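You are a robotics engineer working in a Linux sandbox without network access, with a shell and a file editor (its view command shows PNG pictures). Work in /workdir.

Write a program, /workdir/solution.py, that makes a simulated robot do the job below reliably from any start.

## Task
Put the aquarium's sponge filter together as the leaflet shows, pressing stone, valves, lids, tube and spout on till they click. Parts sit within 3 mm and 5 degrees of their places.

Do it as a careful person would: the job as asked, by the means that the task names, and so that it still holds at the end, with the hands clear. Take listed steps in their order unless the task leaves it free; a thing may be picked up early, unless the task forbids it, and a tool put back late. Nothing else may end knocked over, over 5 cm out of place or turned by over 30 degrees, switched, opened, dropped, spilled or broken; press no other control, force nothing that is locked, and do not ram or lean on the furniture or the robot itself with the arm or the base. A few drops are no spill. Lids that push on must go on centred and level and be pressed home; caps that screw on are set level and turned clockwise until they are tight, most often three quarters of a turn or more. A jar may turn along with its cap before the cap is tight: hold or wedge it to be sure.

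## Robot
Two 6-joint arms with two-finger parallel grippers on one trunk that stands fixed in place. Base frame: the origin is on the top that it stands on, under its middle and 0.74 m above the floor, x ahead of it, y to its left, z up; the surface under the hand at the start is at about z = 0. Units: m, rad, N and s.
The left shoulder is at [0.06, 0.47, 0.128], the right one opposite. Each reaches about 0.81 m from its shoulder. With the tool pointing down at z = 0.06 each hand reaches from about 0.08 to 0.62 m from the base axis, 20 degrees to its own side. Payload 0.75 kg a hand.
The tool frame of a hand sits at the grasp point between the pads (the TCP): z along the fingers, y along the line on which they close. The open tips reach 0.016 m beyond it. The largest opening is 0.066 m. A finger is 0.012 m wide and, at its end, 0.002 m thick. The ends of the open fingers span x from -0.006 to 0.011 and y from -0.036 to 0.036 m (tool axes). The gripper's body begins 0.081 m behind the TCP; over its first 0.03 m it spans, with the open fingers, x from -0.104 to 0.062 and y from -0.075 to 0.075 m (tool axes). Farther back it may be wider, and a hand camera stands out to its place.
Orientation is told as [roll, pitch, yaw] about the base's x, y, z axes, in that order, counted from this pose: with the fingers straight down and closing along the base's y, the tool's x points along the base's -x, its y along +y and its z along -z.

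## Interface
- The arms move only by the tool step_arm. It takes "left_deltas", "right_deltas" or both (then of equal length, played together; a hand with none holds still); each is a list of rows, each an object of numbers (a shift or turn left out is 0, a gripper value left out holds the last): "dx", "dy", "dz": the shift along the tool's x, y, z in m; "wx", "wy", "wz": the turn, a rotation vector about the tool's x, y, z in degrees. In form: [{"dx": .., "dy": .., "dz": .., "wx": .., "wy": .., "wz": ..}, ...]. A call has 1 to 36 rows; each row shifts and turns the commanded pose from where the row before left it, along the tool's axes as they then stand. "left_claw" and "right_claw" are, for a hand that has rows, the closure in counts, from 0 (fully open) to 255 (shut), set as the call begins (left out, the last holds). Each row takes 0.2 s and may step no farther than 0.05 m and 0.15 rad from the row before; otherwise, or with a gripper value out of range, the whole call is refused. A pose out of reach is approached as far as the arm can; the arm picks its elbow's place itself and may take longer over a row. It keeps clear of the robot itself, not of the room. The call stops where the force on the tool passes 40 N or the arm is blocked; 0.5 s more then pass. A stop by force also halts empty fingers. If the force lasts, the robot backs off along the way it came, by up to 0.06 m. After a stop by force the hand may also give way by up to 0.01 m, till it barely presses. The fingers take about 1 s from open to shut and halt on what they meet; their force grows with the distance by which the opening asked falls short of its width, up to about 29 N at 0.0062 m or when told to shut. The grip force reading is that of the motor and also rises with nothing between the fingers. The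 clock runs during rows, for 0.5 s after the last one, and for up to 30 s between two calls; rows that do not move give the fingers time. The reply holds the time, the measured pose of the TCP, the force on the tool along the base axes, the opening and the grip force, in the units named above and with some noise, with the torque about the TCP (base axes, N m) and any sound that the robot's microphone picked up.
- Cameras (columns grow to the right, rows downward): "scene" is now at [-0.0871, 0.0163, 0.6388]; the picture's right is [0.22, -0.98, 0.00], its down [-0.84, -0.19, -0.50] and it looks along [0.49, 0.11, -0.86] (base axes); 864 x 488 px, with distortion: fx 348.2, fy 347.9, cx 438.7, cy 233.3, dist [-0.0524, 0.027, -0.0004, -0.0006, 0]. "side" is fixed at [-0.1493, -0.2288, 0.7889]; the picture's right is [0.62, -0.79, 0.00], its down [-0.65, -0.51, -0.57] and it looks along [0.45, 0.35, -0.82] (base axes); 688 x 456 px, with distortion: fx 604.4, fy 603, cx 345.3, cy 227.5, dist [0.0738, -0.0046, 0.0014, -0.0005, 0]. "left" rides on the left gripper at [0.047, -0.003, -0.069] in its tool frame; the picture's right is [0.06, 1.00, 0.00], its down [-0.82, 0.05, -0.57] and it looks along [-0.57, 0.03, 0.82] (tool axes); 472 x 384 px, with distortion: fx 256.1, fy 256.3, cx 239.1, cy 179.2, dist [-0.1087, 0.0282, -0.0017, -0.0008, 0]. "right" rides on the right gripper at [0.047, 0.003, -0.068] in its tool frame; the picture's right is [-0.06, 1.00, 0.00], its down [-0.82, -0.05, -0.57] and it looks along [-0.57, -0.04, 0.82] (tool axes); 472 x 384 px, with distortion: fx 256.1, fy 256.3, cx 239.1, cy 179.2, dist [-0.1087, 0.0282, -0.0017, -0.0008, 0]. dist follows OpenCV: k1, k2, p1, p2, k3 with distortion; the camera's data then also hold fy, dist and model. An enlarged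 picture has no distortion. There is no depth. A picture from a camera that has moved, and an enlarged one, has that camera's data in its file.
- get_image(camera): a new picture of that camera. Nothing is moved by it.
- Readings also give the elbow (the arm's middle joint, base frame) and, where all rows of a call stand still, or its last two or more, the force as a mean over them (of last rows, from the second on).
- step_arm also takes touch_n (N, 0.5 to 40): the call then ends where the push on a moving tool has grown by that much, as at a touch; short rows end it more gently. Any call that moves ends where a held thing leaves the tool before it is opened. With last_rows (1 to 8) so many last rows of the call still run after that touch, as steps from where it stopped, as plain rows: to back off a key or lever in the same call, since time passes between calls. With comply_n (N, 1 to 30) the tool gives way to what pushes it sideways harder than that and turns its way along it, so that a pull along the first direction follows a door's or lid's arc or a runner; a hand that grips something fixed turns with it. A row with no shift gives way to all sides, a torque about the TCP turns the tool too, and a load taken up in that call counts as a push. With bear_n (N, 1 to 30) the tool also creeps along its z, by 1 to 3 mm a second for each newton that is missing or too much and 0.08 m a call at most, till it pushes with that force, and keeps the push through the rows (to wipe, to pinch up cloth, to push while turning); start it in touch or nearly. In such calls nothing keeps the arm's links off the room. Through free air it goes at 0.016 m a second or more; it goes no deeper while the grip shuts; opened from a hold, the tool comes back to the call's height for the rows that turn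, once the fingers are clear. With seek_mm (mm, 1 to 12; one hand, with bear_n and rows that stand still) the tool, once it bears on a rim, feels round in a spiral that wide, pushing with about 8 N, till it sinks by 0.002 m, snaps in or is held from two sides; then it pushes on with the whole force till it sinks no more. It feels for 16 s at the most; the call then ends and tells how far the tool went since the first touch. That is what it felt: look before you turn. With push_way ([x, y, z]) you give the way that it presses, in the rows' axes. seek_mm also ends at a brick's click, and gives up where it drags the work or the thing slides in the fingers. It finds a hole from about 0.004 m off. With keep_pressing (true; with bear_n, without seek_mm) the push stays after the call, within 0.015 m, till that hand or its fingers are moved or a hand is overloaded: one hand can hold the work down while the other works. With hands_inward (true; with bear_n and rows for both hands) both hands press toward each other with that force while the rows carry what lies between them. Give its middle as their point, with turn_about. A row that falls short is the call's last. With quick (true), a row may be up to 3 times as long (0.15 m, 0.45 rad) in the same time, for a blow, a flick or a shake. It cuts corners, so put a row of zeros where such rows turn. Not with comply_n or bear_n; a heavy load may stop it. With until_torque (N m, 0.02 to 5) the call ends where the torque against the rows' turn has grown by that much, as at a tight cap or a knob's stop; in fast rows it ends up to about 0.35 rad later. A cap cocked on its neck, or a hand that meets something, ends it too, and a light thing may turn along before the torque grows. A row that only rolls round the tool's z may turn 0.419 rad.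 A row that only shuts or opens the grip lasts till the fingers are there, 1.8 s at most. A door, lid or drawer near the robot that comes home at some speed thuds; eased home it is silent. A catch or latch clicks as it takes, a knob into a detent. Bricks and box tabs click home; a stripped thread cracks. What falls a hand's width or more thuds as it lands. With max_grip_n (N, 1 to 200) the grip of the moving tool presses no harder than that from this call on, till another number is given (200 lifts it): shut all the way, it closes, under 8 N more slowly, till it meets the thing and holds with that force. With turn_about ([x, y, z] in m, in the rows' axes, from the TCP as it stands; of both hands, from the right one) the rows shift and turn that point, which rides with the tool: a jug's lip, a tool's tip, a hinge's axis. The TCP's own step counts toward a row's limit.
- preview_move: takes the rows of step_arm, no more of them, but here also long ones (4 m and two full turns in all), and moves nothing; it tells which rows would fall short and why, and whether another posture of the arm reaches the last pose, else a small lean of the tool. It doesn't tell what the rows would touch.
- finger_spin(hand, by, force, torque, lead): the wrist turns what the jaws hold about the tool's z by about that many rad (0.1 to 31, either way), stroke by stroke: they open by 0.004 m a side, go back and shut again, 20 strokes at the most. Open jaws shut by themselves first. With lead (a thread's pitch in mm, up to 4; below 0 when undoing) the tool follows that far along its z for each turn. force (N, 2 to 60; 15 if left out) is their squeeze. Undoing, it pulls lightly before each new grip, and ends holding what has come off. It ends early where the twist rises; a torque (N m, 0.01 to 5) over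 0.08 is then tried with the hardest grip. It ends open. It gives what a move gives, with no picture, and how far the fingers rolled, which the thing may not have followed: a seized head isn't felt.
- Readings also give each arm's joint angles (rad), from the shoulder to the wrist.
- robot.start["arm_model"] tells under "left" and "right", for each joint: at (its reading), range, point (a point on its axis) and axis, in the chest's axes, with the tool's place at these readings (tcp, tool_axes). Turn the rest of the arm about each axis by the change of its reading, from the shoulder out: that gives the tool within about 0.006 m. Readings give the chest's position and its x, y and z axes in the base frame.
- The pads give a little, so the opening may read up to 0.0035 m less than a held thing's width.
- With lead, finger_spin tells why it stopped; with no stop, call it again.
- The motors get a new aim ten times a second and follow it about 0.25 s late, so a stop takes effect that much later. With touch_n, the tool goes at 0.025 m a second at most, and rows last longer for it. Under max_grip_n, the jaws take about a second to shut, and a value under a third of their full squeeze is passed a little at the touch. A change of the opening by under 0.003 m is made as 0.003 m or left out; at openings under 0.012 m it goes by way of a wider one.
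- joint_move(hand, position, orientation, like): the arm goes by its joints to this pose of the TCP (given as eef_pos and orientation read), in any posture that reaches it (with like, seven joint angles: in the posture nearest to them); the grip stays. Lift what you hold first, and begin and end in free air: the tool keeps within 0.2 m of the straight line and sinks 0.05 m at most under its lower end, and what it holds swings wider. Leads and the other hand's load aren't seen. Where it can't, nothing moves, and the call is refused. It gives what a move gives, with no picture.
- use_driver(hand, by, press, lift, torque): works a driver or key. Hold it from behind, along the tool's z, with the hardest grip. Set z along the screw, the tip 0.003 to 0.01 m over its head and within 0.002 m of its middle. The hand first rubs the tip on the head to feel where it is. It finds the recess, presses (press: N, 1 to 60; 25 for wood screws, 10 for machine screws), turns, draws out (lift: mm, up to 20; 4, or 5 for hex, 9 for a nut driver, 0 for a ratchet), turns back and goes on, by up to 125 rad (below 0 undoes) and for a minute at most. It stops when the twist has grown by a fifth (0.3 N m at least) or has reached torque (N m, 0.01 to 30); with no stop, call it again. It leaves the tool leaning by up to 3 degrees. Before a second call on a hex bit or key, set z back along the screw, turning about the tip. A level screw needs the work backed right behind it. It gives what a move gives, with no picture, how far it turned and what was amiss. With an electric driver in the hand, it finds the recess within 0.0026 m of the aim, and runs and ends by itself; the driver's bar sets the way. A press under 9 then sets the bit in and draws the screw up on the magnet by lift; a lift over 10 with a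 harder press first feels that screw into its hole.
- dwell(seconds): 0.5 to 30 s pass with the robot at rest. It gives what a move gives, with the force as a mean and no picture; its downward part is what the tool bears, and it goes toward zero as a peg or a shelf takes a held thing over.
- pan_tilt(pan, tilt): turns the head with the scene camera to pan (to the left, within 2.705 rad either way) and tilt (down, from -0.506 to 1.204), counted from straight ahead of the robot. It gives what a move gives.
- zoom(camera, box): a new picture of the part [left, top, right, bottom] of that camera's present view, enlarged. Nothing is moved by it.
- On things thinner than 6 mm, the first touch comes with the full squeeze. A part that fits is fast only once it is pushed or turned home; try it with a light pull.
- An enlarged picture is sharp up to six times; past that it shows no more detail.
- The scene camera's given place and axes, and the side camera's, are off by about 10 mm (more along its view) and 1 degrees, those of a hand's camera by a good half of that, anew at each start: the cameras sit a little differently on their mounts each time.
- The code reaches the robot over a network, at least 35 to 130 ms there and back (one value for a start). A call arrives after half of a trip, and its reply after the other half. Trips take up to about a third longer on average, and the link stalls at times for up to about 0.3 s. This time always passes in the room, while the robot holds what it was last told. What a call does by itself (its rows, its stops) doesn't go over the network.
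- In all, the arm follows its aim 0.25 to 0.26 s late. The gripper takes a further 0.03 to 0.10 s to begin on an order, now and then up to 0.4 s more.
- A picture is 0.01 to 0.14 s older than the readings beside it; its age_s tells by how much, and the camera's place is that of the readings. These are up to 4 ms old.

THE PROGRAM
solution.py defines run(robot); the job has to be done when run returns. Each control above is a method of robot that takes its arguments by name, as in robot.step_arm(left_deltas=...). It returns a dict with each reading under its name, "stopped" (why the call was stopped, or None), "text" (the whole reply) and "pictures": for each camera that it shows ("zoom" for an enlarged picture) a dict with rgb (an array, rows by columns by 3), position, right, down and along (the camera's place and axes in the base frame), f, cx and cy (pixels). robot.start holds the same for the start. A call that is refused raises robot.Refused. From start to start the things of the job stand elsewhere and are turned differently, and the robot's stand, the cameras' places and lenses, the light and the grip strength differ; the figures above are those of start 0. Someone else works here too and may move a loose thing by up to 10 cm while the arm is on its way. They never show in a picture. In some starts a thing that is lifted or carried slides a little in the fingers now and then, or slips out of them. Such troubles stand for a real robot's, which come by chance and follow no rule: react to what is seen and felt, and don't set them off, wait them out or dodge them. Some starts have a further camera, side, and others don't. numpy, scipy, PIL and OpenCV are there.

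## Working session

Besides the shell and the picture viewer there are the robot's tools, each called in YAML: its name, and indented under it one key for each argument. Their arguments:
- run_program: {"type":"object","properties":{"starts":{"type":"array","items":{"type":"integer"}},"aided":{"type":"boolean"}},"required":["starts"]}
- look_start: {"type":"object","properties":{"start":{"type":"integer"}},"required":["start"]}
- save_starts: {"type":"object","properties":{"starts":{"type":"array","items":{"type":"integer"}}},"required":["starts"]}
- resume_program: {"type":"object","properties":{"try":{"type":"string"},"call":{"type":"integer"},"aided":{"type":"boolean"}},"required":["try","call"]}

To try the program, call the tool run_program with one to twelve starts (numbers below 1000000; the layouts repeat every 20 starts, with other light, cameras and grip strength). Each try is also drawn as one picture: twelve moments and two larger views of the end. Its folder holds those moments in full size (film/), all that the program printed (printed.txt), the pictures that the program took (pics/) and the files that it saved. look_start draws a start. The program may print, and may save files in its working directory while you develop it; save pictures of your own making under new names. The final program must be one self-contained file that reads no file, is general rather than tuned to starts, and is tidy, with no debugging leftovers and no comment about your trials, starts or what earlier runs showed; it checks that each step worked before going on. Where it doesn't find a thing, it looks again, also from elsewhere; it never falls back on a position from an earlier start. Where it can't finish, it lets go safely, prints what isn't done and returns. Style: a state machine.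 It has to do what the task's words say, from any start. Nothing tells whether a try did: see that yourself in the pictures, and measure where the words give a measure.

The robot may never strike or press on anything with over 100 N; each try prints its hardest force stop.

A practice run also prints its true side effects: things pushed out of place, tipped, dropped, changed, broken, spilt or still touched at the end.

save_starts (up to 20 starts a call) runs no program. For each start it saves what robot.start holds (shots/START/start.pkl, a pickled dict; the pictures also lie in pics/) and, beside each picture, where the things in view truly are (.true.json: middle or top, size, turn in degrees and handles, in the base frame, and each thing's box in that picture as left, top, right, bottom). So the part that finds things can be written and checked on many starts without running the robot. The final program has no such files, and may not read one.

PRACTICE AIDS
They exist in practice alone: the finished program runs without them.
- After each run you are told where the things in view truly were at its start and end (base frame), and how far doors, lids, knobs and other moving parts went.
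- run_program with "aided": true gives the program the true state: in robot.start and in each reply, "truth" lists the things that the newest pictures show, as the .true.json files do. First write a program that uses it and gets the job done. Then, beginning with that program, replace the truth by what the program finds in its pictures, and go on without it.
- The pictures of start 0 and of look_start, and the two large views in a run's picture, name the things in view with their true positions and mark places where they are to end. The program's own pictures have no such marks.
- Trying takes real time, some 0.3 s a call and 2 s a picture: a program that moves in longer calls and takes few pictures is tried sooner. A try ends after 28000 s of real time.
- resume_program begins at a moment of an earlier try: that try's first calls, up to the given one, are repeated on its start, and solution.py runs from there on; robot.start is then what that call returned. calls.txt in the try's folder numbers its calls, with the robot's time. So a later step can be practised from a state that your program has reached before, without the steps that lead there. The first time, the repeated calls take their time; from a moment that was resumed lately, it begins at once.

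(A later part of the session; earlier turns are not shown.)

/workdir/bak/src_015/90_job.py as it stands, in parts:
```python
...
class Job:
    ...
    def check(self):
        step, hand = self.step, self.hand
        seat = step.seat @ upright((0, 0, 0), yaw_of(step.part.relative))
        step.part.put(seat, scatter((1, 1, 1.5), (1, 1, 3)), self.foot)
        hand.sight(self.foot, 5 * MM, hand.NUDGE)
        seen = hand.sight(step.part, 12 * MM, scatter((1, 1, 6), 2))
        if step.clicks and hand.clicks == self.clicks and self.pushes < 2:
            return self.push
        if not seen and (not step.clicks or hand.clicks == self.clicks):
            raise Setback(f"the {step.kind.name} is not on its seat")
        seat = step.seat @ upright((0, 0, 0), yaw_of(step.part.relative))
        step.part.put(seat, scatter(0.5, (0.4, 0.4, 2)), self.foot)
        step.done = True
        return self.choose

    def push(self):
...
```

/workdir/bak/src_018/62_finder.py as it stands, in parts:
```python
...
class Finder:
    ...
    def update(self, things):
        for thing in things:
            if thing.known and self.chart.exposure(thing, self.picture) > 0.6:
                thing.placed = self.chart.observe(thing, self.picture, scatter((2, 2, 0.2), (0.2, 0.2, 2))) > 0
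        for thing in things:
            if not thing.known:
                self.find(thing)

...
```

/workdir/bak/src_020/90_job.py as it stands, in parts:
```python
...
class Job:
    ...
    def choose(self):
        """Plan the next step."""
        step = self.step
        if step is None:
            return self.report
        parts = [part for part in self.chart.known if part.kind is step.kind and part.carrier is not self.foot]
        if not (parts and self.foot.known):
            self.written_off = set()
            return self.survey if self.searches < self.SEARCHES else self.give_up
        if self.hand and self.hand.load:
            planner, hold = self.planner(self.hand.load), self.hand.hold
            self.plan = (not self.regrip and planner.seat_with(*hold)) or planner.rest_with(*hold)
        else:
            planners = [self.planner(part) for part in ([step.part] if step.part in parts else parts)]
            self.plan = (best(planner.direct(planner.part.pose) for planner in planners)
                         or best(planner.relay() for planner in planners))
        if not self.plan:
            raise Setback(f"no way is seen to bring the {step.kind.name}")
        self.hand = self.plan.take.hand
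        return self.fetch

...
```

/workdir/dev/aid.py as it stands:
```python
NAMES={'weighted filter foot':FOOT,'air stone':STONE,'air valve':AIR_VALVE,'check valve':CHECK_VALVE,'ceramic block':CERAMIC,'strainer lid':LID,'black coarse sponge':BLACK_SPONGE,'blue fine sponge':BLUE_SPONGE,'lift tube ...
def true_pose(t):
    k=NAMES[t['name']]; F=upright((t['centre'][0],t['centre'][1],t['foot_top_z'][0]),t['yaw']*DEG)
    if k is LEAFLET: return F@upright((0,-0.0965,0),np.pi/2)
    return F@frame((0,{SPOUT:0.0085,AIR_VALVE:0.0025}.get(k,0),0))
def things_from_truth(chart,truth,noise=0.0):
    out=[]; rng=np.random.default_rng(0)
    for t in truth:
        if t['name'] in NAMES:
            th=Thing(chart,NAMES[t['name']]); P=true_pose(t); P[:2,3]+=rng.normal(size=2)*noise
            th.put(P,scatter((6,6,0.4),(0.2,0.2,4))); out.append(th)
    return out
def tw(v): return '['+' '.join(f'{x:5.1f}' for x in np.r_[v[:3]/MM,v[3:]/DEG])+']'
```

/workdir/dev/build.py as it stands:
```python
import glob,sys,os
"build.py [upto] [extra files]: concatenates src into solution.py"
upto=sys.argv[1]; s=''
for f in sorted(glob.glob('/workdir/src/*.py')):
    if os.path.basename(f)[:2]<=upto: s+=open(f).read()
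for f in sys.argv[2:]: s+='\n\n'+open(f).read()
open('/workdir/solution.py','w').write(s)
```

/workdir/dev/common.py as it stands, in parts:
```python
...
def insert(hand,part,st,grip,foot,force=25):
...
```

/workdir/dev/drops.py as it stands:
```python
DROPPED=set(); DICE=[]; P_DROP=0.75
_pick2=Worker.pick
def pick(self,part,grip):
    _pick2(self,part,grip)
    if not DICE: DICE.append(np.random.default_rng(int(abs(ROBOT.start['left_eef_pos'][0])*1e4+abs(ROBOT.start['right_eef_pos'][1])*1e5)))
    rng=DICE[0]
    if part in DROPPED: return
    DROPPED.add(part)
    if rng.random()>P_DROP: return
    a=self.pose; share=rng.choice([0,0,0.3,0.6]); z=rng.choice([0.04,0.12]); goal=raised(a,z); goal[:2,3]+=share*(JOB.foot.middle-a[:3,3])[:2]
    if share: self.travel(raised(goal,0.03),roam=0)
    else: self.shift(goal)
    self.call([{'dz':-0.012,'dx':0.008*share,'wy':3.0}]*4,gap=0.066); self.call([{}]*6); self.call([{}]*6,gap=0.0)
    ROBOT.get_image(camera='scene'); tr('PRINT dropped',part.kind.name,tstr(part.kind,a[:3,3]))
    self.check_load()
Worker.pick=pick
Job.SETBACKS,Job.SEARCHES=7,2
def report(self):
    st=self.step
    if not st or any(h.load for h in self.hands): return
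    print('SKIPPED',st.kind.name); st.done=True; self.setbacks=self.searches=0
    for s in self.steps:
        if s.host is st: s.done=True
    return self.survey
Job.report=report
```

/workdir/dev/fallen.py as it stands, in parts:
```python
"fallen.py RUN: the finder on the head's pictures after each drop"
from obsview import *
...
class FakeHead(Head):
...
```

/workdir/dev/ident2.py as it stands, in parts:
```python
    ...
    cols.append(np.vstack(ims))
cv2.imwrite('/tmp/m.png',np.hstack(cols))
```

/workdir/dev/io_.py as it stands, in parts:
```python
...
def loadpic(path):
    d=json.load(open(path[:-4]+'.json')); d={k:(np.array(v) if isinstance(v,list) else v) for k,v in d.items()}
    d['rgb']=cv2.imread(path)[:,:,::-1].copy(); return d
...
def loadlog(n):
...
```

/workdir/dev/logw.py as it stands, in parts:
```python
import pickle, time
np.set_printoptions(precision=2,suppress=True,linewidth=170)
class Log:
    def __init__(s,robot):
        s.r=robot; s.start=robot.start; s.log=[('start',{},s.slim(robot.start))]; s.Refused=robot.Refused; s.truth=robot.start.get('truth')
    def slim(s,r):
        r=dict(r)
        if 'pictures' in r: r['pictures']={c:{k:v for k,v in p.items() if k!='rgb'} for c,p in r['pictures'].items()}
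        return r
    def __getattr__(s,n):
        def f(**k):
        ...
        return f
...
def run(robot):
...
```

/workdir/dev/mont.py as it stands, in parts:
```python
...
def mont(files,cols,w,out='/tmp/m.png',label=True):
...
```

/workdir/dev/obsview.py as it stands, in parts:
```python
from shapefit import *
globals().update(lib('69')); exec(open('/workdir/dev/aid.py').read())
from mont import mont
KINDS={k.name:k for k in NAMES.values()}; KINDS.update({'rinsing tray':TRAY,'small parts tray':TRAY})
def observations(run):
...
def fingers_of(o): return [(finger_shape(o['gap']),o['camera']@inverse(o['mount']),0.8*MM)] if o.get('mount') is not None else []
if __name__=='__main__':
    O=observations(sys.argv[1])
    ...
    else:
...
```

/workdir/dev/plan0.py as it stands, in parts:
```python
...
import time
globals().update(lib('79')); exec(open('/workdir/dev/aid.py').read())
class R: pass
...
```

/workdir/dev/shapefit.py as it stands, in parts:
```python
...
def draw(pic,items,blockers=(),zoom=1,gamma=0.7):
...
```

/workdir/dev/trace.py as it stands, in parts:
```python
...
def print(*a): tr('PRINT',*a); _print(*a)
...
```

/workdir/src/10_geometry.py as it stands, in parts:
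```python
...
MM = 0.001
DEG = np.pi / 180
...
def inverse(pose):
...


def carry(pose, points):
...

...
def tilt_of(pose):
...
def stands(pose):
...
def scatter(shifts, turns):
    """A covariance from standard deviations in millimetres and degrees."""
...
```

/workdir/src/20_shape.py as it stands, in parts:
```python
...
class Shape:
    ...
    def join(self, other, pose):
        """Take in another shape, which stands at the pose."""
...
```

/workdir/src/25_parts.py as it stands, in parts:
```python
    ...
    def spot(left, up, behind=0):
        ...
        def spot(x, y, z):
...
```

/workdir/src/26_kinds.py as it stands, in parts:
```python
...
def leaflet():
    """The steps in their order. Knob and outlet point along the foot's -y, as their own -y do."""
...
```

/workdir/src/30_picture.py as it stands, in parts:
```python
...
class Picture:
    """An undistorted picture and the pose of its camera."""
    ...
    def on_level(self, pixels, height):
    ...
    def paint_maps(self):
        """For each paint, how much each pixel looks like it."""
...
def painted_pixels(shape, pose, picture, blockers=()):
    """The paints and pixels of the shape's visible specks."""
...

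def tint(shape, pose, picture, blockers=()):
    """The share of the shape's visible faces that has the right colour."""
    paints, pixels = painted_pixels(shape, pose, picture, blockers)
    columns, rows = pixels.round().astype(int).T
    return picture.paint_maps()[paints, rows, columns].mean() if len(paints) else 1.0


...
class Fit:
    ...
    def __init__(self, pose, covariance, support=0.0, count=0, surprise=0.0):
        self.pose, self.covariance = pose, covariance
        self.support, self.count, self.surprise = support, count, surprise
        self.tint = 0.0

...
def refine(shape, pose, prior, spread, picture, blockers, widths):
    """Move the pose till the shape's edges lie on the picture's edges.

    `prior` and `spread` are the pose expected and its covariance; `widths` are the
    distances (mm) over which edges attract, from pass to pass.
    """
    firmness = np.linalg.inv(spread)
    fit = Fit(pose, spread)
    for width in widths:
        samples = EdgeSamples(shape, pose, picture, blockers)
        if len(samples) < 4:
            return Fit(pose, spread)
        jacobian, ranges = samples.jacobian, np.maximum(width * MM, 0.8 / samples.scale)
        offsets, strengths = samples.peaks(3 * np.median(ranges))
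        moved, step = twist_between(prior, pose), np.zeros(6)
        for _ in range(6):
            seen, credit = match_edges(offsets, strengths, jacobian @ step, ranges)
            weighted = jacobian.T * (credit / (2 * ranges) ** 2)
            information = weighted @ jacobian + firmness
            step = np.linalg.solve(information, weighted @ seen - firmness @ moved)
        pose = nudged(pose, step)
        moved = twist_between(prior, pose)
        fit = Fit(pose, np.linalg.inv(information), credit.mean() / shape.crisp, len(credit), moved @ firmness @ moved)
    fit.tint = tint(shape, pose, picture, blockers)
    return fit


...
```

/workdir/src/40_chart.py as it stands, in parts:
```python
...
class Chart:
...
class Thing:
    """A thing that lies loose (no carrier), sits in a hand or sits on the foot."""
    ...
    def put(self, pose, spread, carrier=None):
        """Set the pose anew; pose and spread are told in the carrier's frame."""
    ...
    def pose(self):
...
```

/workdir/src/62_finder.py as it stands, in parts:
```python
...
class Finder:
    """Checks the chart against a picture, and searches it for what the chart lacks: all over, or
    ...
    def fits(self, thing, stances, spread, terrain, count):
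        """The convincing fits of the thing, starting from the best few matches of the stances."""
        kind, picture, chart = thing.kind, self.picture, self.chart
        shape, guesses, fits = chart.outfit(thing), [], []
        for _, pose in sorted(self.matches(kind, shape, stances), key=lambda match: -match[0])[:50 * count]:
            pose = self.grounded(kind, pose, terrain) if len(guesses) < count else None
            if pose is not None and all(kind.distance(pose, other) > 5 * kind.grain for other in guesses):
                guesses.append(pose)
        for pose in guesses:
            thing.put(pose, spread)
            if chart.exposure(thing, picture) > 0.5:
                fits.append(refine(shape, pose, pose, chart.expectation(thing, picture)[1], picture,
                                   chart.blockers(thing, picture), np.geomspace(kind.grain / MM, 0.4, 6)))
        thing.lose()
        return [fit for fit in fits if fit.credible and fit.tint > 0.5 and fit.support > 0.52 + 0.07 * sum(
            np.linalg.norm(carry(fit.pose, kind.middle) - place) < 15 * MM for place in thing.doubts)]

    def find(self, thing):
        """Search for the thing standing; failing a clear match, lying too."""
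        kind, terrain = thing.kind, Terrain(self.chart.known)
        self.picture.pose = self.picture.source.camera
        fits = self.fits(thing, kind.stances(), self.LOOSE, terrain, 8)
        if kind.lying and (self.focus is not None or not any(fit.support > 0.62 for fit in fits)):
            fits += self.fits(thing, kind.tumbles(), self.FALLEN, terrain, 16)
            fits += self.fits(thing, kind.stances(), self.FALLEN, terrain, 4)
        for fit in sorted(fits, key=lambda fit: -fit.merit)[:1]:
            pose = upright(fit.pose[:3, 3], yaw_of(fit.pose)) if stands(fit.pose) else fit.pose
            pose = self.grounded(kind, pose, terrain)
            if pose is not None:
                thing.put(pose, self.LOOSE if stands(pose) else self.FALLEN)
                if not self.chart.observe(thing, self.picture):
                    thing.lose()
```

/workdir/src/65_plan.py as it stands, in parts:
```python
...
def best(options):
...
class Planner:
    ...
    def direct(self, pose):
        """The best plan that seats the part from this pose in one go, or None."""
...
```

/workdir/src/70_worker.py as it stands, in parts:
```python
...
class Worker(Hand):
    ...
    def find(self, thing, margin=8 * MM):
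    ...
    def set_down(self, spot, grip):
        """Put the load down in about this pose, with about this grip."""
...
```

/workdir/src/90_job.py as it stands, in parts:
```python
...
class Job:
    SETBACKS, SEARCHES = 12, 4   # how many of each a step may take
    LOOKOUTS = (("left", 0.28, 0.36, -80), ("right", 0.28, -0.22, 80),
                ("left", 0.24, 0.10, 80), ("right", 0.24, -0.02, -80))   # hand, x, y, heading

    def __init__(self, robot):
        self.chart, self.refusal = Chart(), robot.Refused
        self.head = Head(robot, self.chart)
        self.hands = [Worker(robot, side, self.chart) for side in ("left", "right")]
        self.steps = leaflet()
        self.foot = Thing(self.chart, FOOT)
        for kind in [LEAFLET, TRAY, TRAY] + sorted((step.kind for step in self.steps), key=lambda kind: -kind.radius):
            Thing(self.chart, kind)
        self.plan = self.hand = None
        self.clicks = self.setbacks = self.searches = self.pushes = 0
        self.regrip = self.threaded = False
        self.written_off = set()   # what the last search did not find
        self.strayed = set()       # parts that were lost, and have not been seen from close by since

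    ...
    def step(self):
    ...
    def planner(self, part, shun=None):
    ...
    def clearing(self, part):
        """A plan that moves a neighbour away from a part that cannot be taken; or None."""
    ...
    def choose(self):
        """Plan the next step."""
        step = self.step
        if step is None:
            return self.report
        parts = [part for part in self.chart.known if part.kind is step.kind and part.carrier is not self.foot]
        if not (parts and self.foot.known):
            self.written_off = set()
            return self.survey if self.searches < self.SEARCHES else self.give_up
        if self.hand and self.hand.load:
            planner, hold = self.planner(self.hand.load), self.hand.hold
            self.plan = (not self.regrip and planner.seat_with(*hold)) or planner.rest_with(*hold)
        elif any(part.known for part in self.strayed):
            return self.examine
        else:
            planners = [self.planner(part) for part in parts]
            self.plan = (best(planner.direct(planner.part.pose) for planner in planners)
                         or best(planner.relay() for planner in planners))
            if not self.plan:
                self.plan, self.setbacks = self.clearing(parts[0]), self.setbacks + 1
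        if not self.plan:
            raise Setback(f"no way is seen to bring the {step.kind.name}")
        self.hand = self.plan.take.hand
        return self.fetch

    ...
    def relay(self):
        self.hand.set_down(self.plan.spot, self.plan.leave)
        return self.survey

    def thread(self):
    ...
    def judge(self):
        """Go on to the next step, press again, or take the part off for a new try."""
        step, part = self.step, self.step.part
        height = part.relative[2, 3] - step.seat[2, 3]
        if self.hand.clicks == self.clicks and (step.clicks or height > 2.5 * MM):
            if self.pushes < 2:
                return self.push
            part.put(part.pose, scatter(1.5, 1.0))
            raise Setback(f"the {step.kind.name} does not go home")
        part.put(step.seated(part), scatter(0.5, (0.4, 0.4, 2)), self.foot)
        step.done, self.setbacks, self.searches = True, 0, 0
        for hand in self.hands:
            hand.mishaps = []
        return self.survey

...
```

```bash
cd /workdir; cat > /tmp/e.py <<'E'
import sys; sys.path.insert(0,'/workdir/dev'); from sub import sub
J='src/90_job.py'
sub(J,'''            planners = [self.planner(part) for part in parts]
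            self.plan = (best(planner.direct(planner.part.pose) for planner in planners)
                         or best(planner.relay() for planner in planners))
            if not self.plan:
                self.plan, self.setbacks = self.clearing(parts[0]), self.setbacks + 1
''','''            planners = [self.planner(part) for part in ([step.part] if step.part in parts else parts)]
            self.plan = (best(planner.direct(planner.part.pose) for planner in planners)
                         or best(planner.relay() for planner in planners) or self.clearing(planners[0].part))
''')
sub(J,'''    SETBACKS, SEARCHES = 12, 4 ''','''    SETBACKS, SEARCHES, RELAYS = 12, 4, 12 ''')
sub(J,'self.setbacks = self.searches = self.pushes = 0','self.setbacks = self.searches = self.relays = self.pushes = 0')
sub(J,'''        self.hand.set_down(self.plan.spot, self.plan.leave)
        return self.survey
''','''        self.relays += 1
        self.hand.set_down(self.plan.spot, self.plan.leave)
        return self.survey if self.relays < self.RELAYS else self.give_up
''')
sub(J,'''        step.done, self.setbacks, self.searches = True, 0, 0
''','''        step.done = True
        self.setbacks = self.searches = self.relays = 0
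''')
sub('dev/drops.py','self.setbacks=self.searches=0','self.setbacks=self.searches=self.relays=0')
E
python3 /tmp/e.py; cat > dev/close.py <<'E'
"close.py RUN: the finder on the hand's close views after each drop"
from fallen import *
ims=[]; run=sys.argv[1]; zs=[]
for n,k,r in loadlog(run):
    if n=='zoom': zs.append(r['pictures']['zoom'])
    if n=='drop': others=k['others']
    if n=='near':
        chart=Chart(); p=Picture(loadpic(zs[-1]['file'])); p.pose=k['camera']; p.source=FakeHead(chart,p.pose)
        for a,P in others: Thing(chart,KINDS[a]).put(P,scatter(1,1))
        kind=KINDS[k['kind']]; th=Thing(chart,kind); c=p.on_level(p.size/2,0.015)
        t=min((t for t in k['truth'] if NAMES.get(t['name']) is kind),key=lambda t:np.linalg.norm(t['centre']-c))
        F=Finder(chart,p,np.array(t['centre'])); got=[]; f0=F.fits; F.fits=lambda *a:(got.append(f0(*a)),got[-1])[1]
        t0=time.time(); F.find(th)
        print(f"{kind.name:14s} {th.known} tilt {tilt_of(th.pose)/DEG:.0f}/{t['tilt']} {time.time()-t0:.0f}s",' | '.join(' '.join(f"{f.support:.2f}/{f.tint:.2f}@{np.degrees(np.arccos(np.clip(f.pose[:3,2]@th.pose[:3,2],-1,1))):.0f}" for f in sorted(g,key=lambda f:-f.merit)[:5]) for g in got),flush=True)
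        p.pose=p.source.camera; ims.append(draw(p,[(kind.shape,th.pose)]))
mont(ims,8,250); os.rename('/tmp/m.png',f'/tmp/c{run}.png')
E
cd dev; python3 close.py 19_51 > /tmp/p1.txt 2>&1; python3 close.py 19_52 > /tmp/p2.txt 2>&1; cat /tmp/p1.txt /tmp/p2.txt | cut -c1-170; python3 -c "
import cv2,numpy as np
a,b=cv2.imread('/tmp/c19_51.png'),cv2.imread('/tmp/c19_52.png'); cv2.imwrite('/tmp/m.png',np.vstack([a,b]))"
```

```text
air stone      True tilt 90/90 1s 0.92/0.94@0 0.85/0.91@179 0.56/0.77@87 0.54/0.77@95 0.59/0.62@76 | 0.92/0.94@0 0.85/0.91@179 0.54/0.77@95 0.59/0.62@76 0.55/0.61@98 | 0.
air stone      True tilt 90/90 1s 0.94/0.87@0 0.87/0.83@178 0.66/0.88@94 0.55/0.80@161 0.58/0.58@90 | 0.94/0.87@0 0.87/0.83@178 0.66/0.88@94 0.55/0.80@161 0.58/0.58@90 | 
air valve      True tilt 89/90 4s 0.90/0.68@0 0.82/0.61@1 0.74/0.62@0 0.73/0.55@0 0.70/0.66@175 | 0.90/0.68@0 0.82/0.61@1 0.74/0.62@0 0.73/0.55@0 0.70/0.66@175 | 
air valve      True tilt 89/90 4s 0.90/0.62@0 0.78/0.63@1 0.81/0.50@3 0.74/0.54@0 0.73/0.54@4 | 0.90/0.62@0 0.78/0.63@1 0.81/0.50@3 0.74/0.54@0 0.73/0.54@4 | 
check valve    True tilt 0/0 1s 0.93/0.88@0 0.92/0.88@0 |  | 0.93/0.88@0
ceramic block  True tilt 0/180 1s 0.81/0.88@0 0.81/0.88@0 |  | 0.81/0.88@0
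black sponge   True tilt 90/90 2s 0.76/1.00@0 0.76/1.00@180 0.56/1.00@173 0.58/0.90@2 0.54/0.99@5 | 0.76/1.00@0 0.76/1.00@180 0.56/1.00@173 0.58/0.90@2 0.54/0.99@5 | 
black sponge   True tilt 94/90 2s 0.80/0.87@2 0.81/0.87@2 0.80/0.87@2 0.75/0.96@179 0.75/0.96@179 | 0.80/0.87@2 0.81/0.87@2 0.80/0.87@2 0.75/0.96@179 0.75/0.96@179 | 
strainer lid   True tilt 0/0 2s 0.80/0.88@0 0.79/0.88@0 |  | 0.79/0.88@0
strainer lid   True tilt 0/0 1s 0.82/0.81@0 0.82/0.81@0 |  | 0.82/0.81@0
lift tube      True tilt 90/90 3s 0.73/0.98@0 0.72/0.95@180 0.65/0.94@179 | 0.73/0.98@0 0.72/0.95@180 0.65/0.94@179 | 
lift tube      True tilt 86/90 2s 0.73/1.00@0 0.63/0.98@1 | 0.73/1.00@0 0.63/0.98@1 | 
blue sponge    True tilt 90/90 2s 0.85/1.00@0 0.72/1.00@176 | 0.85/1.00@0 0.72/1.00@176 | 
blue sponge    True tilt 90/90 2s 0.75/0.99@0 0.75/1.00@0 0.71/0.98@178 0.68/0.98@177 0.63/0.82@90 | 0.75/0.99@0 0.75/1.00@0 0.71/0.98@178 0.68/0.98@177 0.63/0.82@90 | 
air stone      True tilt 0/0 1s 0.79/0.88@1 0.78/0.90@0 |  | 0.79/0.88@1
air valve      True tilt 91/90 4s 0.72/0.71@1 0.70/0.58@2 0.66/0.61@2 0.60/0.76@2 0.64/0.54@178 | 0.72/0.71@1 0.70/0.58@2 0.66/0.61@2 0.60/0.76@2 0.64/0.54@178 | 
air valve      True tilt 91/90 4s 0.74/0.53@2 0.70/0.54@1 0.68/0.54@3 0.64/0.55@3 0.63/0.55@177 | 0.74/0.53@2 0.70/0.54@1 0.68/0.54@3 0.64/0.55@3 0.63/0.55@177 | 
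check valve    True tilt 86/90 1s 0.85/0.86@3 0.70/0.86@172 0.68/0.84@179 0.55/0.83@10 | 0.85/0.86@3 0.70/0.86@172 0.68/0.84@179 0.55/0.83@10 | 
ceramic block  True tilt 0/0 1s 0.78/0.88@2 0.80/0.80@0 |  | 0.78/0.88@2
black sponge   True tilt 89/90 2s 0.85/0.96@0 0.85/0.96@0 0.85/0.96@0 0.77/0.97@177 0.75/0.97@176 | 0.85/0.96@0 0.85/0.96@0 0.85/0.96@0 0.77/0.97@177 0.75/0.97@176 | 
black sponge   True tilt 89/90 2s 0.78/1.00@0 0.77/1.00@0 0.75/0.97@179 0.75/0.98@179 0.64/0.89@6 | 0.78/1.00@0 0.77/1.00@0 0.75/0.97@179 0.75/0.98@179 0.64/0.89@6 | 
strainer lid   True tilt 96/96 3s 0.77/0.76@0 0.77/0.75@0 0.55/0.60@0 | 0.77/0.76@0 0.77/0.75@0 0.55/0.60@0 | 
lift tube      True tilt 68/69 2s 0.82/0.99@0 0.74/0.98@179 0.69/0.97@0 0.62/1.00@148 0.61/0.99@157 | 0.82/0.99@0 0.74/0.98@179 0.69/0.97@0 0.62/1.00@148 0.61/0.99@157 | 
lift tube      False tilt 0/69 1s  |  | 
blue sponge    True tilt 0/0 2s 0.79/1.00@0 0.79/1.00@0 0.79/1.00@0 0.78/1.00@0 |  | 0.79/1.00@0 0.78/1.00@0
blue sponge    True tilt 0/0 2s 0.70/1.00@0 0.70/1.00@0 0.69/1.00@0 0.69/1.00@0 |  | 0.70/1.00@0 0.69/1.00@0
```

View /tmp/m.png

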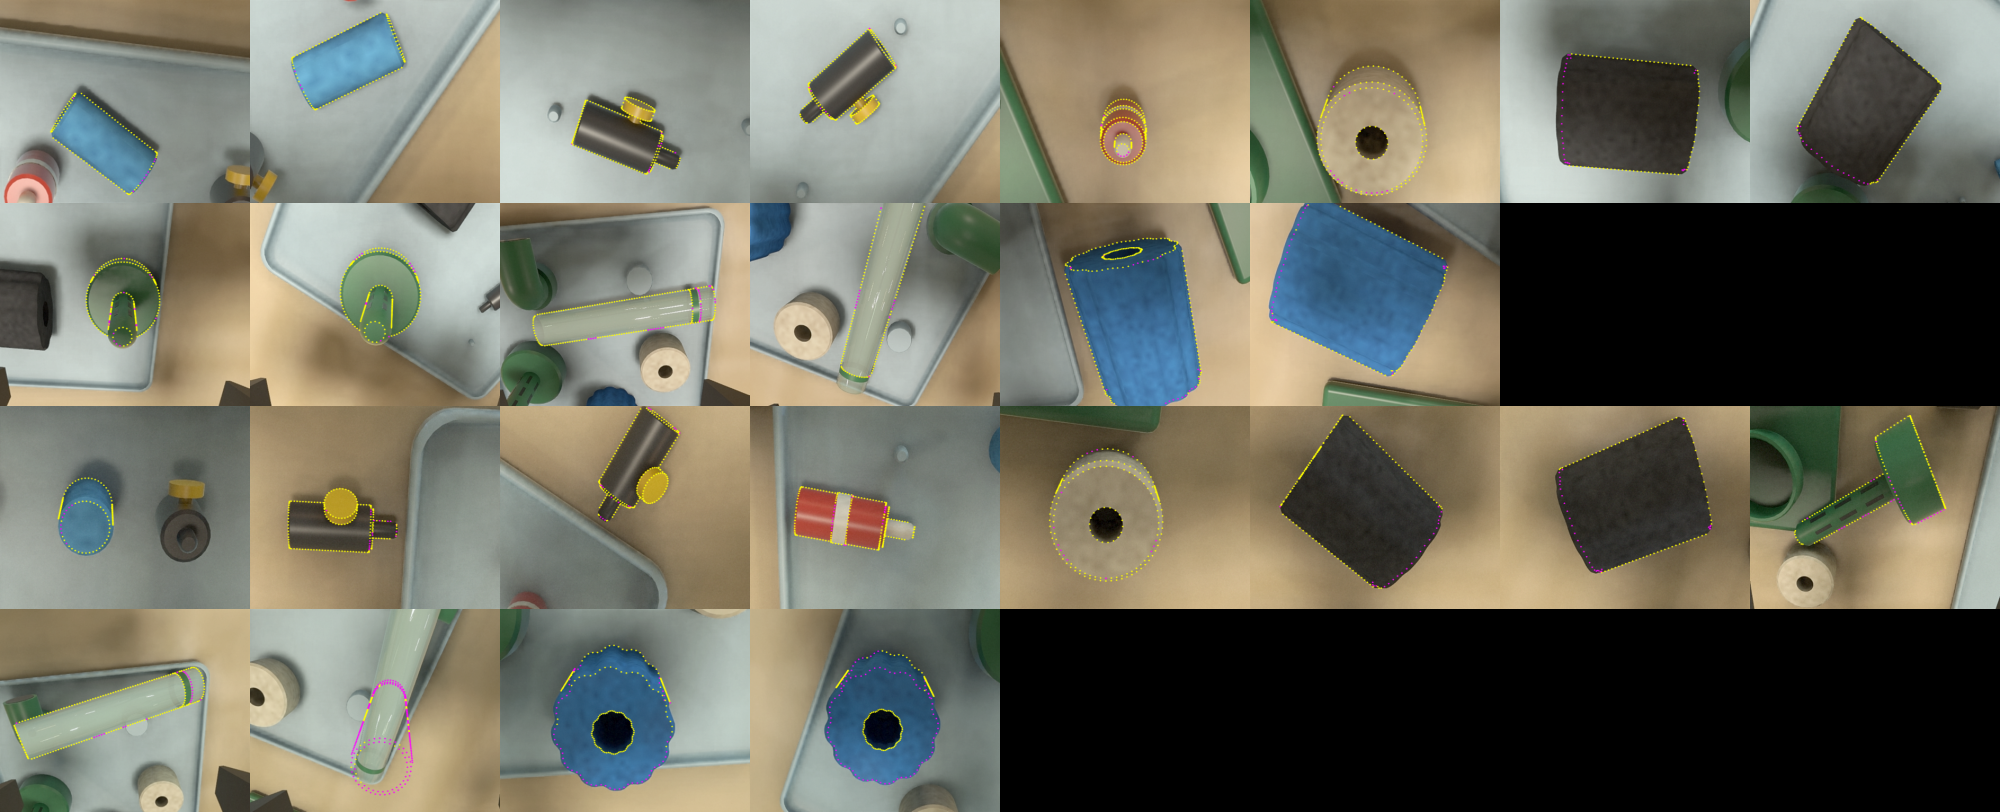

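```bash
cd /workdir; cat > /tmp/e.py <<'E'
import sys; sys.path.insert(0,'/workdir/dev'); from sub import sub
S='src/30_picture.py'
sub(S,'''def tint(shape, pose, picture, blockers=()):
    """The share of the shape's visible faces that has the right colour."""
    paints, pixels = painted_pixels(shape, pose, picture, blockers)
    columns, rows = pixels.round().astype(int).T
    return picture.paint_maps()[paints, rows, columns].mean() if len(paints) else 1.0
''','''def tints(shape, pose, picture, blockers=()):
    """The share of the shape's visible faces that has the right colour: in all, and for its worst paint."""
    paints, pixels = painted_pixels(shape, pose, picture, blockers)
    columns, rows = pixels.round().astype(int).T
    right = picture.paint_maps()[paints, rows, columns]
    return (right.mean(), min(right[paints == paint].mean() for paint in set(paints))) if len(paints) else (1.0, 0.0)
''')
sub(S,'''    fit.tint = tint(shape, pose, picture, blockers)''','''    fit.tint, fit.worst_tint = tints(shape, pose, picture, blockers)''')
sub(S,'''        self.tint = 0.0''','''        self.tint = self.worst_tint = 0.0''')
F='src/62_finder.py'
sub(F,'sorted(fits, key=lambda fit: -fit.merit)[:1]','sorted(fits, key=lambda fit: -fit.merit - 0.15 * fit.worst_tint)[:1]')
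sub(F,'''        return [fit for fit in fits if fit.credible and fit.tint > 0.5 and fit.support > 0.52 + 0.07 * sum(
            np.linalg.norm(carry(fit.pose, kind.middle) - place) < 15 * MM for place in thing.doubts)]
''','''        return [fit for fit in fits if self.convincing(thing, fit)]

    def convincing(self, thing, fit):
        if self.focus is not None:
            return fit.credible and fit.support > 0.52
        doubts = sum(np.linalg.norm(carry(fit.pose, thing.kind.middle) - place) < 15 * MM for place in thing.doubts)
        return fit.credible and fit.tint > 0.5 and fit.support > 0.52 + 0.07 * doubts
''')
E
python3 /tmp/e.py; cat > dev/replan.py <<'E'
"replan.py RUN what: the planner on logged charts"
from obsview import *
import time
globals().update(lib('99')); exec(open('/workdir/dev/aid.py').read()); KINDS={k.name:k for k in NAMES.values()}
class R: Refused=KeyError
def job_of(things,done):
    r=R(); r.start=pickle.load(open('/workdir/shots/0/start.pkl','rb')); j=Job(r); free=list(j.chart.things)
    for s in j.steps[:done]: s.done=True
    for name,P,*rest in sorted(things,key=lambda t:t[0]!='foot'):
        t=next(t for t in free if t.kind.name==name); free.remove(t); rel=inverse(j.foot.pose)@P
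        s=next((s for s in j.steps[:done] if s.kind is t.kind and not s.part and np.linalg.norm(rel[:3,3]-s.seat[:3,3])<0.006),None)
        if s: s.part=t; t.put(rel,scatter(1,1),j.foot)
        else: t.put(P,scatter(1,1))
        if rest: t.pegs=rest[0]
    for s in j.steps[:done]:
        if not s.part: s.part=Thing(j.chart,s.kind); s.part.put(s.seat,scatter(1,1),j.foot); s.part.placed=False
    return j
def show(p): return p and f"{p.part.kind.name} {p.take.hand.side} {'endwise '*p.take.pinch.endwise}h{p.take.pinch.point[2]/MM:.0f} gap{p.take.gap/MM:.0f} take {p.take.yaw/DEG:.0f}/{p.take.pitch/DEG:.0f} ({p.take.score:.1f}) leave {p.leave.yaw/DEG:.0f}/{p.leave.pitch/DEG:.0f} {None if p.spot is None else ((p.spot[:3,3]/MM).round(),round(tilt_of(p.spot)/DEG))}"
def play(j):
    for _ in range(6):
        t0=time.time()
        try: j.choose()
        except Setback as e: print('   ',e,f'{time.time()-t0:.0f}s'); return False
        print('   ',show(j.plan),f'{time.time()-t0:.0f}s',flush=True)
        if j.plan.spot is None: return True
        j.plan.part.put(j.plan.spot,scatter(1,1))
if __name__=='__main__':
    seen=set()
    for o in observations(sys.argv[1]):
        key=(o['step'],o['kind'])
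        if o['side']=='scene' and o['ok'] and o['step']>=0 and o['kind']==leaflet()[o['step']].kind.name and not stands(o['post']) and key not in seen:
            seen.add(key); print(key,(o['post'][:3,3]/MM).round()); play(job_of(o['others']+[(o['kind'],o['post'])],o['step']))
E
cd dev; (timeout 560 python3 replan.py 20_49 > /tmp/p1.txt 2>&1 & timeout 560 python3 replan.py 20_53 > /tmp/p2.txt 2>&1; wait); cat /tmp/p1.txt /tmp/p2.txt | cut -c1-170
```

```text
(0, 'air stone') [269. 423.  11.]
    air stone left endwise h15 gap52 take -18/6 (-11.0) leave -90/6 (array([125., 200.,   8.]), 91) 10s
    air stone left h19 gap37 take 360/48 (-5.6) leave -150/-43 (array([140., 200.,   0.]), 0) 13s
    air stone left h20 gap36 take -75/0 (-0.0) leave -60/0 None 1s
(2, 'check valve') [218. 279.   9.]
    check valve left h20 gap36 take 46/0 (-1.0) leave -90/-1 (array([110., 219.,   7.]), 90) 11s
    check valve left h20 gap36 take -90/-36 (-5.1) leave -120/54 (array([410., 230.,   0.]), 0) 11s
    check valve left h14 gap35 take -30/0 (-0.0) leave -45/0 None 0s
(5, 'strainer lid') [212. 328.  37.]
    strainer lid right h33 gap38 take 45/0 (-0.0) leave 75/0 None 1s
(6, 'strainer lid') [208. 318.  37.]
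    strainer lid left h42 gap38 take -9/-48 (-6.6) leave -120/54 (array([390., 130.,   0.]), 0) 14s
    strainer lid left h33 gap38 take -45/0 (-0.0) leave -60/0 None 1s
(8, 'blue sponge') [372.  79.  29.]
    blue sponge right h44 gap66 take 65/36 (-5.7) leave -60/-54 (array([380.,  60.,   0.]), 0) 7s
    blue sponge left h46 gap66 take -45/0 (-0.0) leave -45/0 None 0s
(0, 'air stone') [273. 432.  11.]
    air stone left endwise h15 gap40 take -43/12 (-18.4) leave -90/12 (array([135., 210.,   7.]), 89) 11s
    air stone left h19 gap37 take 360/48 (-5.5) leave -90/-41 (array([100., 240.,   0.]), 0) 13s
    air stone left h20 gap36 take -75/0 (-0.0) leave -60/0 None 0s
(1, 'air valve') [187. 242.  12.]
    air valve left endwise h17 gap44 take 96/12 (-17.3) leave -90/12 (array([147., 181.,  14.]), 94) 5s
    air valve left h17 gap41 take -180/-42 (-5.7) leave 0/52 (array([148., 219.,   0.]), 0) 4s
    air valve left h14 gap35 take 388/0 (-0.3) leave 298/0 None 0s
(3, 'ceramic block') [436. 397.  19.]
    ceramic block left h34 gap61 take -15/0 (-9.1) leave -75/0 None 1s
(9, 'lift tube') [ 103. -134.   13.]
    lift tube right h30 gap47 take 97/-30 (-9.4) leave 150/61 (array([190.,  20.,   0.]), 0) 8s
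    lift tube left h102 gap46 take -75/0 (-0.0) leave 30/0 None 0s
(10, 'spout') [257. -70.  20.]
    spout right h24 gap66 take -10/-42 (-8.2) leave -180/54 (array([170., -11.,   0.]), 0) 3s
    spout left h12 gap52 take -91/0 (-0.0) leave -58/0 None 0s
```

```bash
cd /workdir; sed -i 's/Job.SETBACKS,Job.SEARCHES=7,2/Job.SETBACKS,Job.SEARCHES=6,2/' dev/drops.py; python3 dev/build.py 99 dev/logw.py dev/aid.py dev/trace.py dev/drops.py && python3 -c "import solution"; cp -r src bak/src_021
```

```text
(no output)
```

run_program:
  starts: [49,53,54,55]
  aided: true

```text
start 49: the program did not end by itself; ended at 809 s after 469 calls; force stops 0; side effects: none; picture: runs/021_start49/film.png
truly, at the start (base frame, m): weighted filter foot middle [0.223, 0.124, 0.019], turned 41.0 degrees; ceramic block middle [0.412, 0.143, 0.018], turned -26.0 degrees; black coarse sponge middle [0.308, 0.317, 0.037], turned 145.0 degrees; ceramic block middle [0.311, -0.028, 0.022], turned -91.0 degrees; blue fine sponge middle [0.367, -0.079, 0.037], turned -91.0 degrees; strainer lid middle [0.304, 0.405, 0.052], turned -95.0 degrees; strainer lid middle [0.316, -0.144, 0.052], turned -91.0 degrees; air stone middle [0.233, 0.416, 0.019], turned -95.0 degrees; lift tube middle [0.246, -0.045, 0.074], turned -91.0 degrees; outlet spout middle [0.236, -0.125, 0.028], turned -91.0 degrees; air valve middle [0.225, 0.355, 0.021], turned -95.0 degrees; check valve middle [0.221, 0.293, 0.023], turned -95.0 degrees; rinsing tray middle [0.305, -0.086, 0.011], turned -91.0 degrees; filter leaflet middle [0.618, 0.068, 0.133], turned -92.0 degrees; small parts tray middle [0.287, 0.349, 0.006], turned -95.0 degrees
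truly, at the end (base frame, m): weighted filter foot middle [0.223, 0.124, 0.019], turned 41.0 degrees; ceramic block middle [0.183, 0.088, 0.03], turned -21.0 degrees; black coarse sponge middle [0.425, 0.374, 0.033], turned 114.0 degrees; ceramic block middle [0.282, 0.061, 0.02], turned -1.0 degrees; blue fine sponge middle [0.367, -0.079, 0.037], turned -91.0 degrees; strainer lid middle [0.429, 0.458, 0.019], turned -78.0 degrees; strainer lid middle [0.316, -0.144, 0.052], turned -91.0 degrees; air stone middle [0.223, 0.124, 0.041], turned -12.0 degrees; lift tube middle [0.246, -0.045, 0.074], turned -91.0 degrees; outlet spout middle [0.236, -0.125, 0.028], turned -91.0 degrees; air valve middle [0.144, 0.209, 0.007], turned -1.0 degrees; check valve middle [0.221, 0.296, 0.01], turned -57.0 degrees; green soccer jersey middle [0.153, 0.826, 0.032], its own corners (two of the hem, then the upper outer ends) [[0.161, 0.808, 0.021], [0.167, 0.829, 0.001], [0.093, 0.845, 0.001], [0.257, 0.85, 0.007]], the middle of its top edge [0.156, 0.888, 0.001], 19% lying open; small parts tray middle [0.251, 0.336, 0.006], turned -108.0 degrees
Setback: the air stone is no longer in the fingers
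Setback: the air valve is no longer in the fingers
Setback: no way is seen to bring the air valve
Setback: no way is seen to bring the air valve
Setback: no way is seen to bring the air valve
Setback: no way is seen to bring the air valve
Setback: no way is seen to bring the air valve
SKIPPED air valve
Setback: the ceramic block is no longer in the fingers
Setback: the ceramic block is no longer in the fingers

start 53: the program did not end by itself; ended at 1058 s after 561 calls; force stops 0; side effects: none; picture: runs/021_start53/film.png
truly, at the start (base frame, m): weighted filter foot middle [0.247, 0.132, 0.019], turned -152.0 degrees; ceramic block middle [0.392, 0.138, 0.018], turned -58.0 degrees; black coarse sponge middle [0.341, 0.329, 0.037], turned -99.0 degrees; ceramic block middle [0.305, -0.037, 0.022], turned -90.0 degrees; blue fine sponge middle [0.362, -0.087, 0.037], turned -90.0 degrees; strainer lid middle [0.303, 0.402, 0.052], turned -99.0 degrees; strainer lid middle [0.312, -0.153, 0.052], turned -90.0 degrees; air stone middle [0.232, 0.418, 0.019], turned -99.0 degrees; lift tube middle [0.24, -0.055, 0.074], turned -90.0 degrees; outlet spout middle [0.231, -0.135, 0.028], turned -90.0 degrees; air valve middle [0.219, 0.357, 0.021], turned -99.0 degrees; check valve middle [0.212, 0.295, 0.023], turned -99.0 degrees; rinsing tray middle [0.3, -0.095, 0.011], turned -90.0 degrees; small parts tray middle [0.281, 0.347, 0.006], turned -99.0 degrees; filter leaflet middle [0.615, 0.221, 0.133], turned -82.0 degrees
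truly, at the end (base frame, m): weighted filter foot middle [0.247, 0.132, 0.019], turned -152.0 degrees; ceramic block middle [0.392, 0.138, 0.018], turned -58.0 degrees; black coarse sponge middle [0.341, 0.33, 0.037], turned -99.0 degrees; ceramic block middle [0.521, 0.074, 0.02], turned -171.0 degrees; blue fine sponge middle [0.362, -0.088, 0.037], turned -90.0 degrees; strainer lid middle [0.302, 0.403, 0.052], turned -99.0 degrees; strainer lid middle [0.312, -0.154, 0.052], turned -90.0 degrees; air stone middle [0.334, 0.047, 0.015], turned -105.0 degrees; lift tube middle [0.24, -0.056, 0.074], turned -89.0 degrees; outlet spout middle [0.231, -0.136, 0.028], turned -90.0 degrees; air valve middle [0.219, 0.357, 0.021], turned -99.0 degrees; check valve middle [0.212, 0.296, 0.023], turned -99.0 degrees; small parts tray middle [0.281, 0.348, 0.006], turned -99.0 degrees; filter leaflet middle [0.616, 0.221, 0.133], turned -82.0 degrees
Setback: the air stone is no longer in the fingers
Setback: the air stone does not go onto its seat
Setback: the air stone stands on its head
Setback: the ceramic block is no longer in the fingers
Setback: the lift tube is no longer in the fingers
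Setback: the ceramic block is not where it seemed to be
SKIPPED air stone
Setback: the ceramic block is not where it seemed to be

start 54: the program ran to its end; ended at 1619 s after 1150 calls; force stops 0; side effects: none; picture: runs/021_start54/film.png
truly, at the start (base frame, m): weighted filter foot middle [0.319, 0.085, 0.019], turned 174.0 degrees; ceramic block middle [0.366, 0.19, 0.018], turned 120.0 degrees; black coarse sponge middle [0.346, 0.332, 0.037], turned 61.0 degrees; ceramic block middle [0.305, -0.037, 0.022], turned -90.0 degrees; blue fine sponge middle [0.362, -0.087, 0.037], turned -90.0 degrees; strainer lid middle [0.312, 0.413, 0.052], turned -90.0 degrees; strainer lid middle [0.312, -0.153, 0.052], turned -90.0 degrees; air stone middle [0.24, 0.417, 0.019], turned -90.0 degrees; lift tube middle [0.24, -0.055, 0.074], turned -90.0 degrees; outlet spout middle [0.231, -0.135, 0.028], turned -90.0 degrees; air valve middle [0.237, 0.355, 0.021], turned -90.0 degrees; check valve middle [0.24, 0.293, 0.023], turned -90.0 degrees; rinsing tray middle [0.3, -0.095, 0.011], turned -90.0 degrees; small parts tray middle [0.3, 0.355, 0.006], turned -90.0 degrees; filter leaflet middle [0.627, 0.002, 0.133], turned -85.0 degrees
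truly, at the end (base frame, m): weighted filter foot middle [0.319, 0.085, 0.019], turned 174.0 degrees; ceramic block middle [0.372, 0.08, 0.03], turned 106.0 degrees; black coarse sponge middle [0.373, 0.08, 0.086], turned 15.0 degrees; ceramic block middle [0.266, 0.09, 0.03], turned -60.0 degrees; blue fine sponge middle [0.346, 0.021, 0.041], turned -92.0 degrees; strainer lid middle [0.372, 0.079, 0.078], turned -105.0 degrees; strainer lid middle [0.265, 0.091, 0.078], turned -58.0 degrees; air stone middle [0.319, 0.085, 0.041], turned -105.0 degrees; lift tube middle [0.319, 0.085, 0.096], turned 180.0 degrees; outlet spout middle [0.32, 0.093, 0.176], turned 174.0 degrees; air valve middle [0.323, 0.121, 0.041], turned 173.0 degrees; check valve middle [0.322, 0.118, 0.069], turned -1.0 degrees; green soccer jersey middle [0.153, 0.826, 0.032], its own corners (two of the hem, then the upper outer ends) [[0.161, 0.808, 0.021], [0.167, 0.829, 0.001], [0.093, 0.845, 0.001], [0.257, 0.85, 0.007]], the middle of its top edge [0.156, 0.888, 0.001], 19% lying open; small parts tray middle [0.299, 0.355, 0.006], turned -90.0 degrees
Setback: the air valve is no longer in the fingers
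Setback: the ceramic block is no longer in the fingers
Setback: the strainer lid is no longer in the fingers
Setback: the black sponge is no longer in the fingers
Setback: the blue sponge is no longer in the fingers
Setback: the blue sponge is not where it seemed to be
Setback: the left arm finds no free way
SKIPPED blue sponge
Setback: the blue sponge is not where it seemed to be
Setback: the left arm finds no free way

start 55: the program ran to its end; ended at 2539 s after 1467 calls; force stops 0; side effects: none; picture: runs/021_start55/film.png
truly, at the start (base frame, m): weighted filter foot middle [0.342, 0.1, 0.019], turned 13.0 degrees; ceramic block middle [0.305, 0.297, 0.022], turned -90.0 degrees; black coarse sponge middle [0.362, 0.347, 0.037], turned -90.0 degrees; ceramic block middle [0.305, -0.037, 0.022], turned -90.0 degrees; blue fine sponge middle [0.362, -0.087, 0.037], turned -90.0 degrees; strainer lid middle [0.312, 0.413, 0.052], turned -90.0 degrees; strainer lid middle [0.312, -0.153, 0.052], turned -90.0 degrees; air stone middle [0.24, 0.417, 0.019], turned -90.0 degrees; lift tube middle [0.24, -0.055, 0.074], turned -90.0 degrees; outlet spout middle [0.231, -0.135, 0.028], turned -90.0 degrees; air valve middle [0.237, 0.355, 0.021], turned -90.0 degrees; check valve middle [0.24, 0.293, 0.023], turned -90.0 degrees; rinsing tray middle [0.3, -0.095, 0.011], turned -90.0 degrees; filter leaflet middle [0.574, 0.049, 0.133], turned -84.0 degrees; small parts tray middle [0.3, 0.355, 0.006], turned -90.0 degrees
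truly, at the end (base frame, m): weighted filter foot middle [0.342, 0.1, 0.019], turned 13.0 degrees; ceramic block middle [0.289, 0.088, 0.03], turned -180.0 degrees; black coarse sponge middle [0.289, 0.088, 0.086], turned -123.0 degrees; ceramic block middle [0.319, 0.016, 0.025], turned -81.0 degrees; blue fine sponge middle [0.394, 0.113, 0.086], turned 16.0 degrees; strainer lid middle [0.289, 0.088, 0.078], turned 165.0 degrees; strainer lid middle [0.394, 0.113, 0.078], turned -16.0 degrees; air stone middle [0.148, 0.137, 0.015], turned -178.0 degrees; lift tube middle [0.342, 0.1, 0.096], turned 168.0 degrees; outlet spout middle [0.344, 0.092, 0.176], turned 13.0 degrees; air valve middle [0.249, 0.173, 0.007], turned -177.0 degrees; check valve middle [0.307, 0.225, 0.007], turned 174.0 degrees; green soccer jersey middle [0.153, 0.826, 0.032], its own corners (two of the hem, then the upper outer ends) [[0.161, 0.808, 0.021], [0.167, 0.829, 0.001], [0.093, 0.845, 0.001], [0.257, 0.85, 0.007]], the middle of its top edge [0.156, 0.888, 0.001], 19% lying open; small parts tray middle [0.297, 0.357, 0.006], turned -90.0 degrees
Setback: the air stone is no longer in the fingers
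Setback: the check valve is no longer in the fingers
Setback: the air stone stands on its head
Setback: no way is seen to bring the air stone
Setback: no way is seen to bring the air stone
Setback: no way is seen to bring the air stone
SKIPPED air stone
Setback: the air valve is no longer in the fingers
Setback: no way is seen to bring the air valve
Setback: no way is seen to bring the air valve
Setback: no way is seen to bring the air valve
Setback: no way is seen to bring the air valve
Setback: no way is seen to bring the air valve
SKIPPED air valve
Setback: the ceramic block is no longer in the fingers
Setback: the ceramic block is not where it seemed to be
Setback: the ceramic block is not where it seemed to be
Setback: the ceramic block is not where it seemed to be
Setback: the ceramic block is not where it seemed to be
Setback: the ceramic block is not where it seemed to be
SKIPPED ceramic block
Setback: the ceramic block is not where it seemed to be
Setback: the ceramic block is not where it seemed to be
Setback: the strainer lid is no longer in the fingers
Setback: the lift tube is no longer in the fingers
Setback: the black sponge is no longer in the fingers
Setback: the spout is no longer in the fingers
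```

```bash
cd /workdir; for s in 49 53; do ls -la runs/021_start$s | head; tail -n 4 runs/021_start$s/printed.txt | cut -c1-300; tail -n 4 runs/021_start$s/calls.txt | cut -c1-200; ls -l --time-style=full-iso runs/021_start$s/pics | tail -n 2; done; free -m; cat /sys/fs/cgroup/memory.max /sys/fs/cgroup/memory.events 2>/dev/null; df -h /workdir | tail -1
```

```text
total 1536
drwxr-xr-x  4 agent agent    4096 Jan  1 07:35 .
drwxr-xr-x 54 agent agent    4096 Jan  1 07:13 ..
-rw-r--r--  1 agent agent    8844 Jan  1  1970 calls.txt
drwxr-xr-x  2 agent agent    4096 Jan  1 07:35 film
-rw-r--r--  1 agent agent 1391962 Jan  1  1970 film.png
drwxr-xr-x  2 agent agent   20480 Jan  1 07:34 pics
-rw-r--r--  1 agent agent     465 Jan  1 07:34 printed.txt
-rw-r--r--  1 agent agent  126422 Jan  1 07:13 solution.py
Setback: no way is seen to bring the air valve
SKIPPED air valve
Setback: the ceramic block is no longer in the fingers
Setback: the ceramic block is no longer in the fingers
466 809.0 s zoom
467 809.0 s zoom
468 809.1 s zoom
469 809.2 s zoom
-rw-r--r-- 1 agent agent    201 1970-01-01 00:00:00.000000000 +0000 503_zoom.json
-rw-r--r-- 1 agent agent 586372 1970-01-01 00:00:00.000000000 +0000 503_zoom.png
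total 1528
drwxr-xr-x  4 agent agent    4096 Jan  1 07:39 .
drwxr-xr-x 54 agent agent    4096 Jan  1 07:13 ..
-rw-r--r--  1 agent agent   10786 Jan  1  1970 calls.txt
drwxr-xr-x  2 agent agent    4096 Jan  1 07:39 film
-rw-r--r--  1 agent agent 1387287 Jan  1  1970 film.png
drwxr-xr-x  2 agent agent   20480 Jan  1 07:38 pics
-rw-r--r--  1 agent agent     378 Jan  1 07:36 printed.txt
-rw-r--r--  1 agent agent  126422 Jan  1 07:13 solution.py
Setback: the lift tube is no longer in the fingers
Setback: the ceramic block is not where it seemed to be
SKIPPED air stone
Setback: the ceramic block is not where it seemed to be
558 1046.0 s zoom
559 1050.9 s step_arm
560 1056.2 s step_arm
561 1057.8 s step_arm
-rw-r--r-- 1 agent agent    197 1970-01-01 00:00:00.000000000 +0000 602_zoom.json
-rw-r--r-- 1 agent agent 178442 1970-01-01 00:00:00.000000000 +0000 602_zoom.png
               total        used        free      shared  buff/cache   available
Mem:            3984         261        3804          13          85        3723
Swap:              0           0           0
/dev/vda        252G  5.2G   77G   7% /
```

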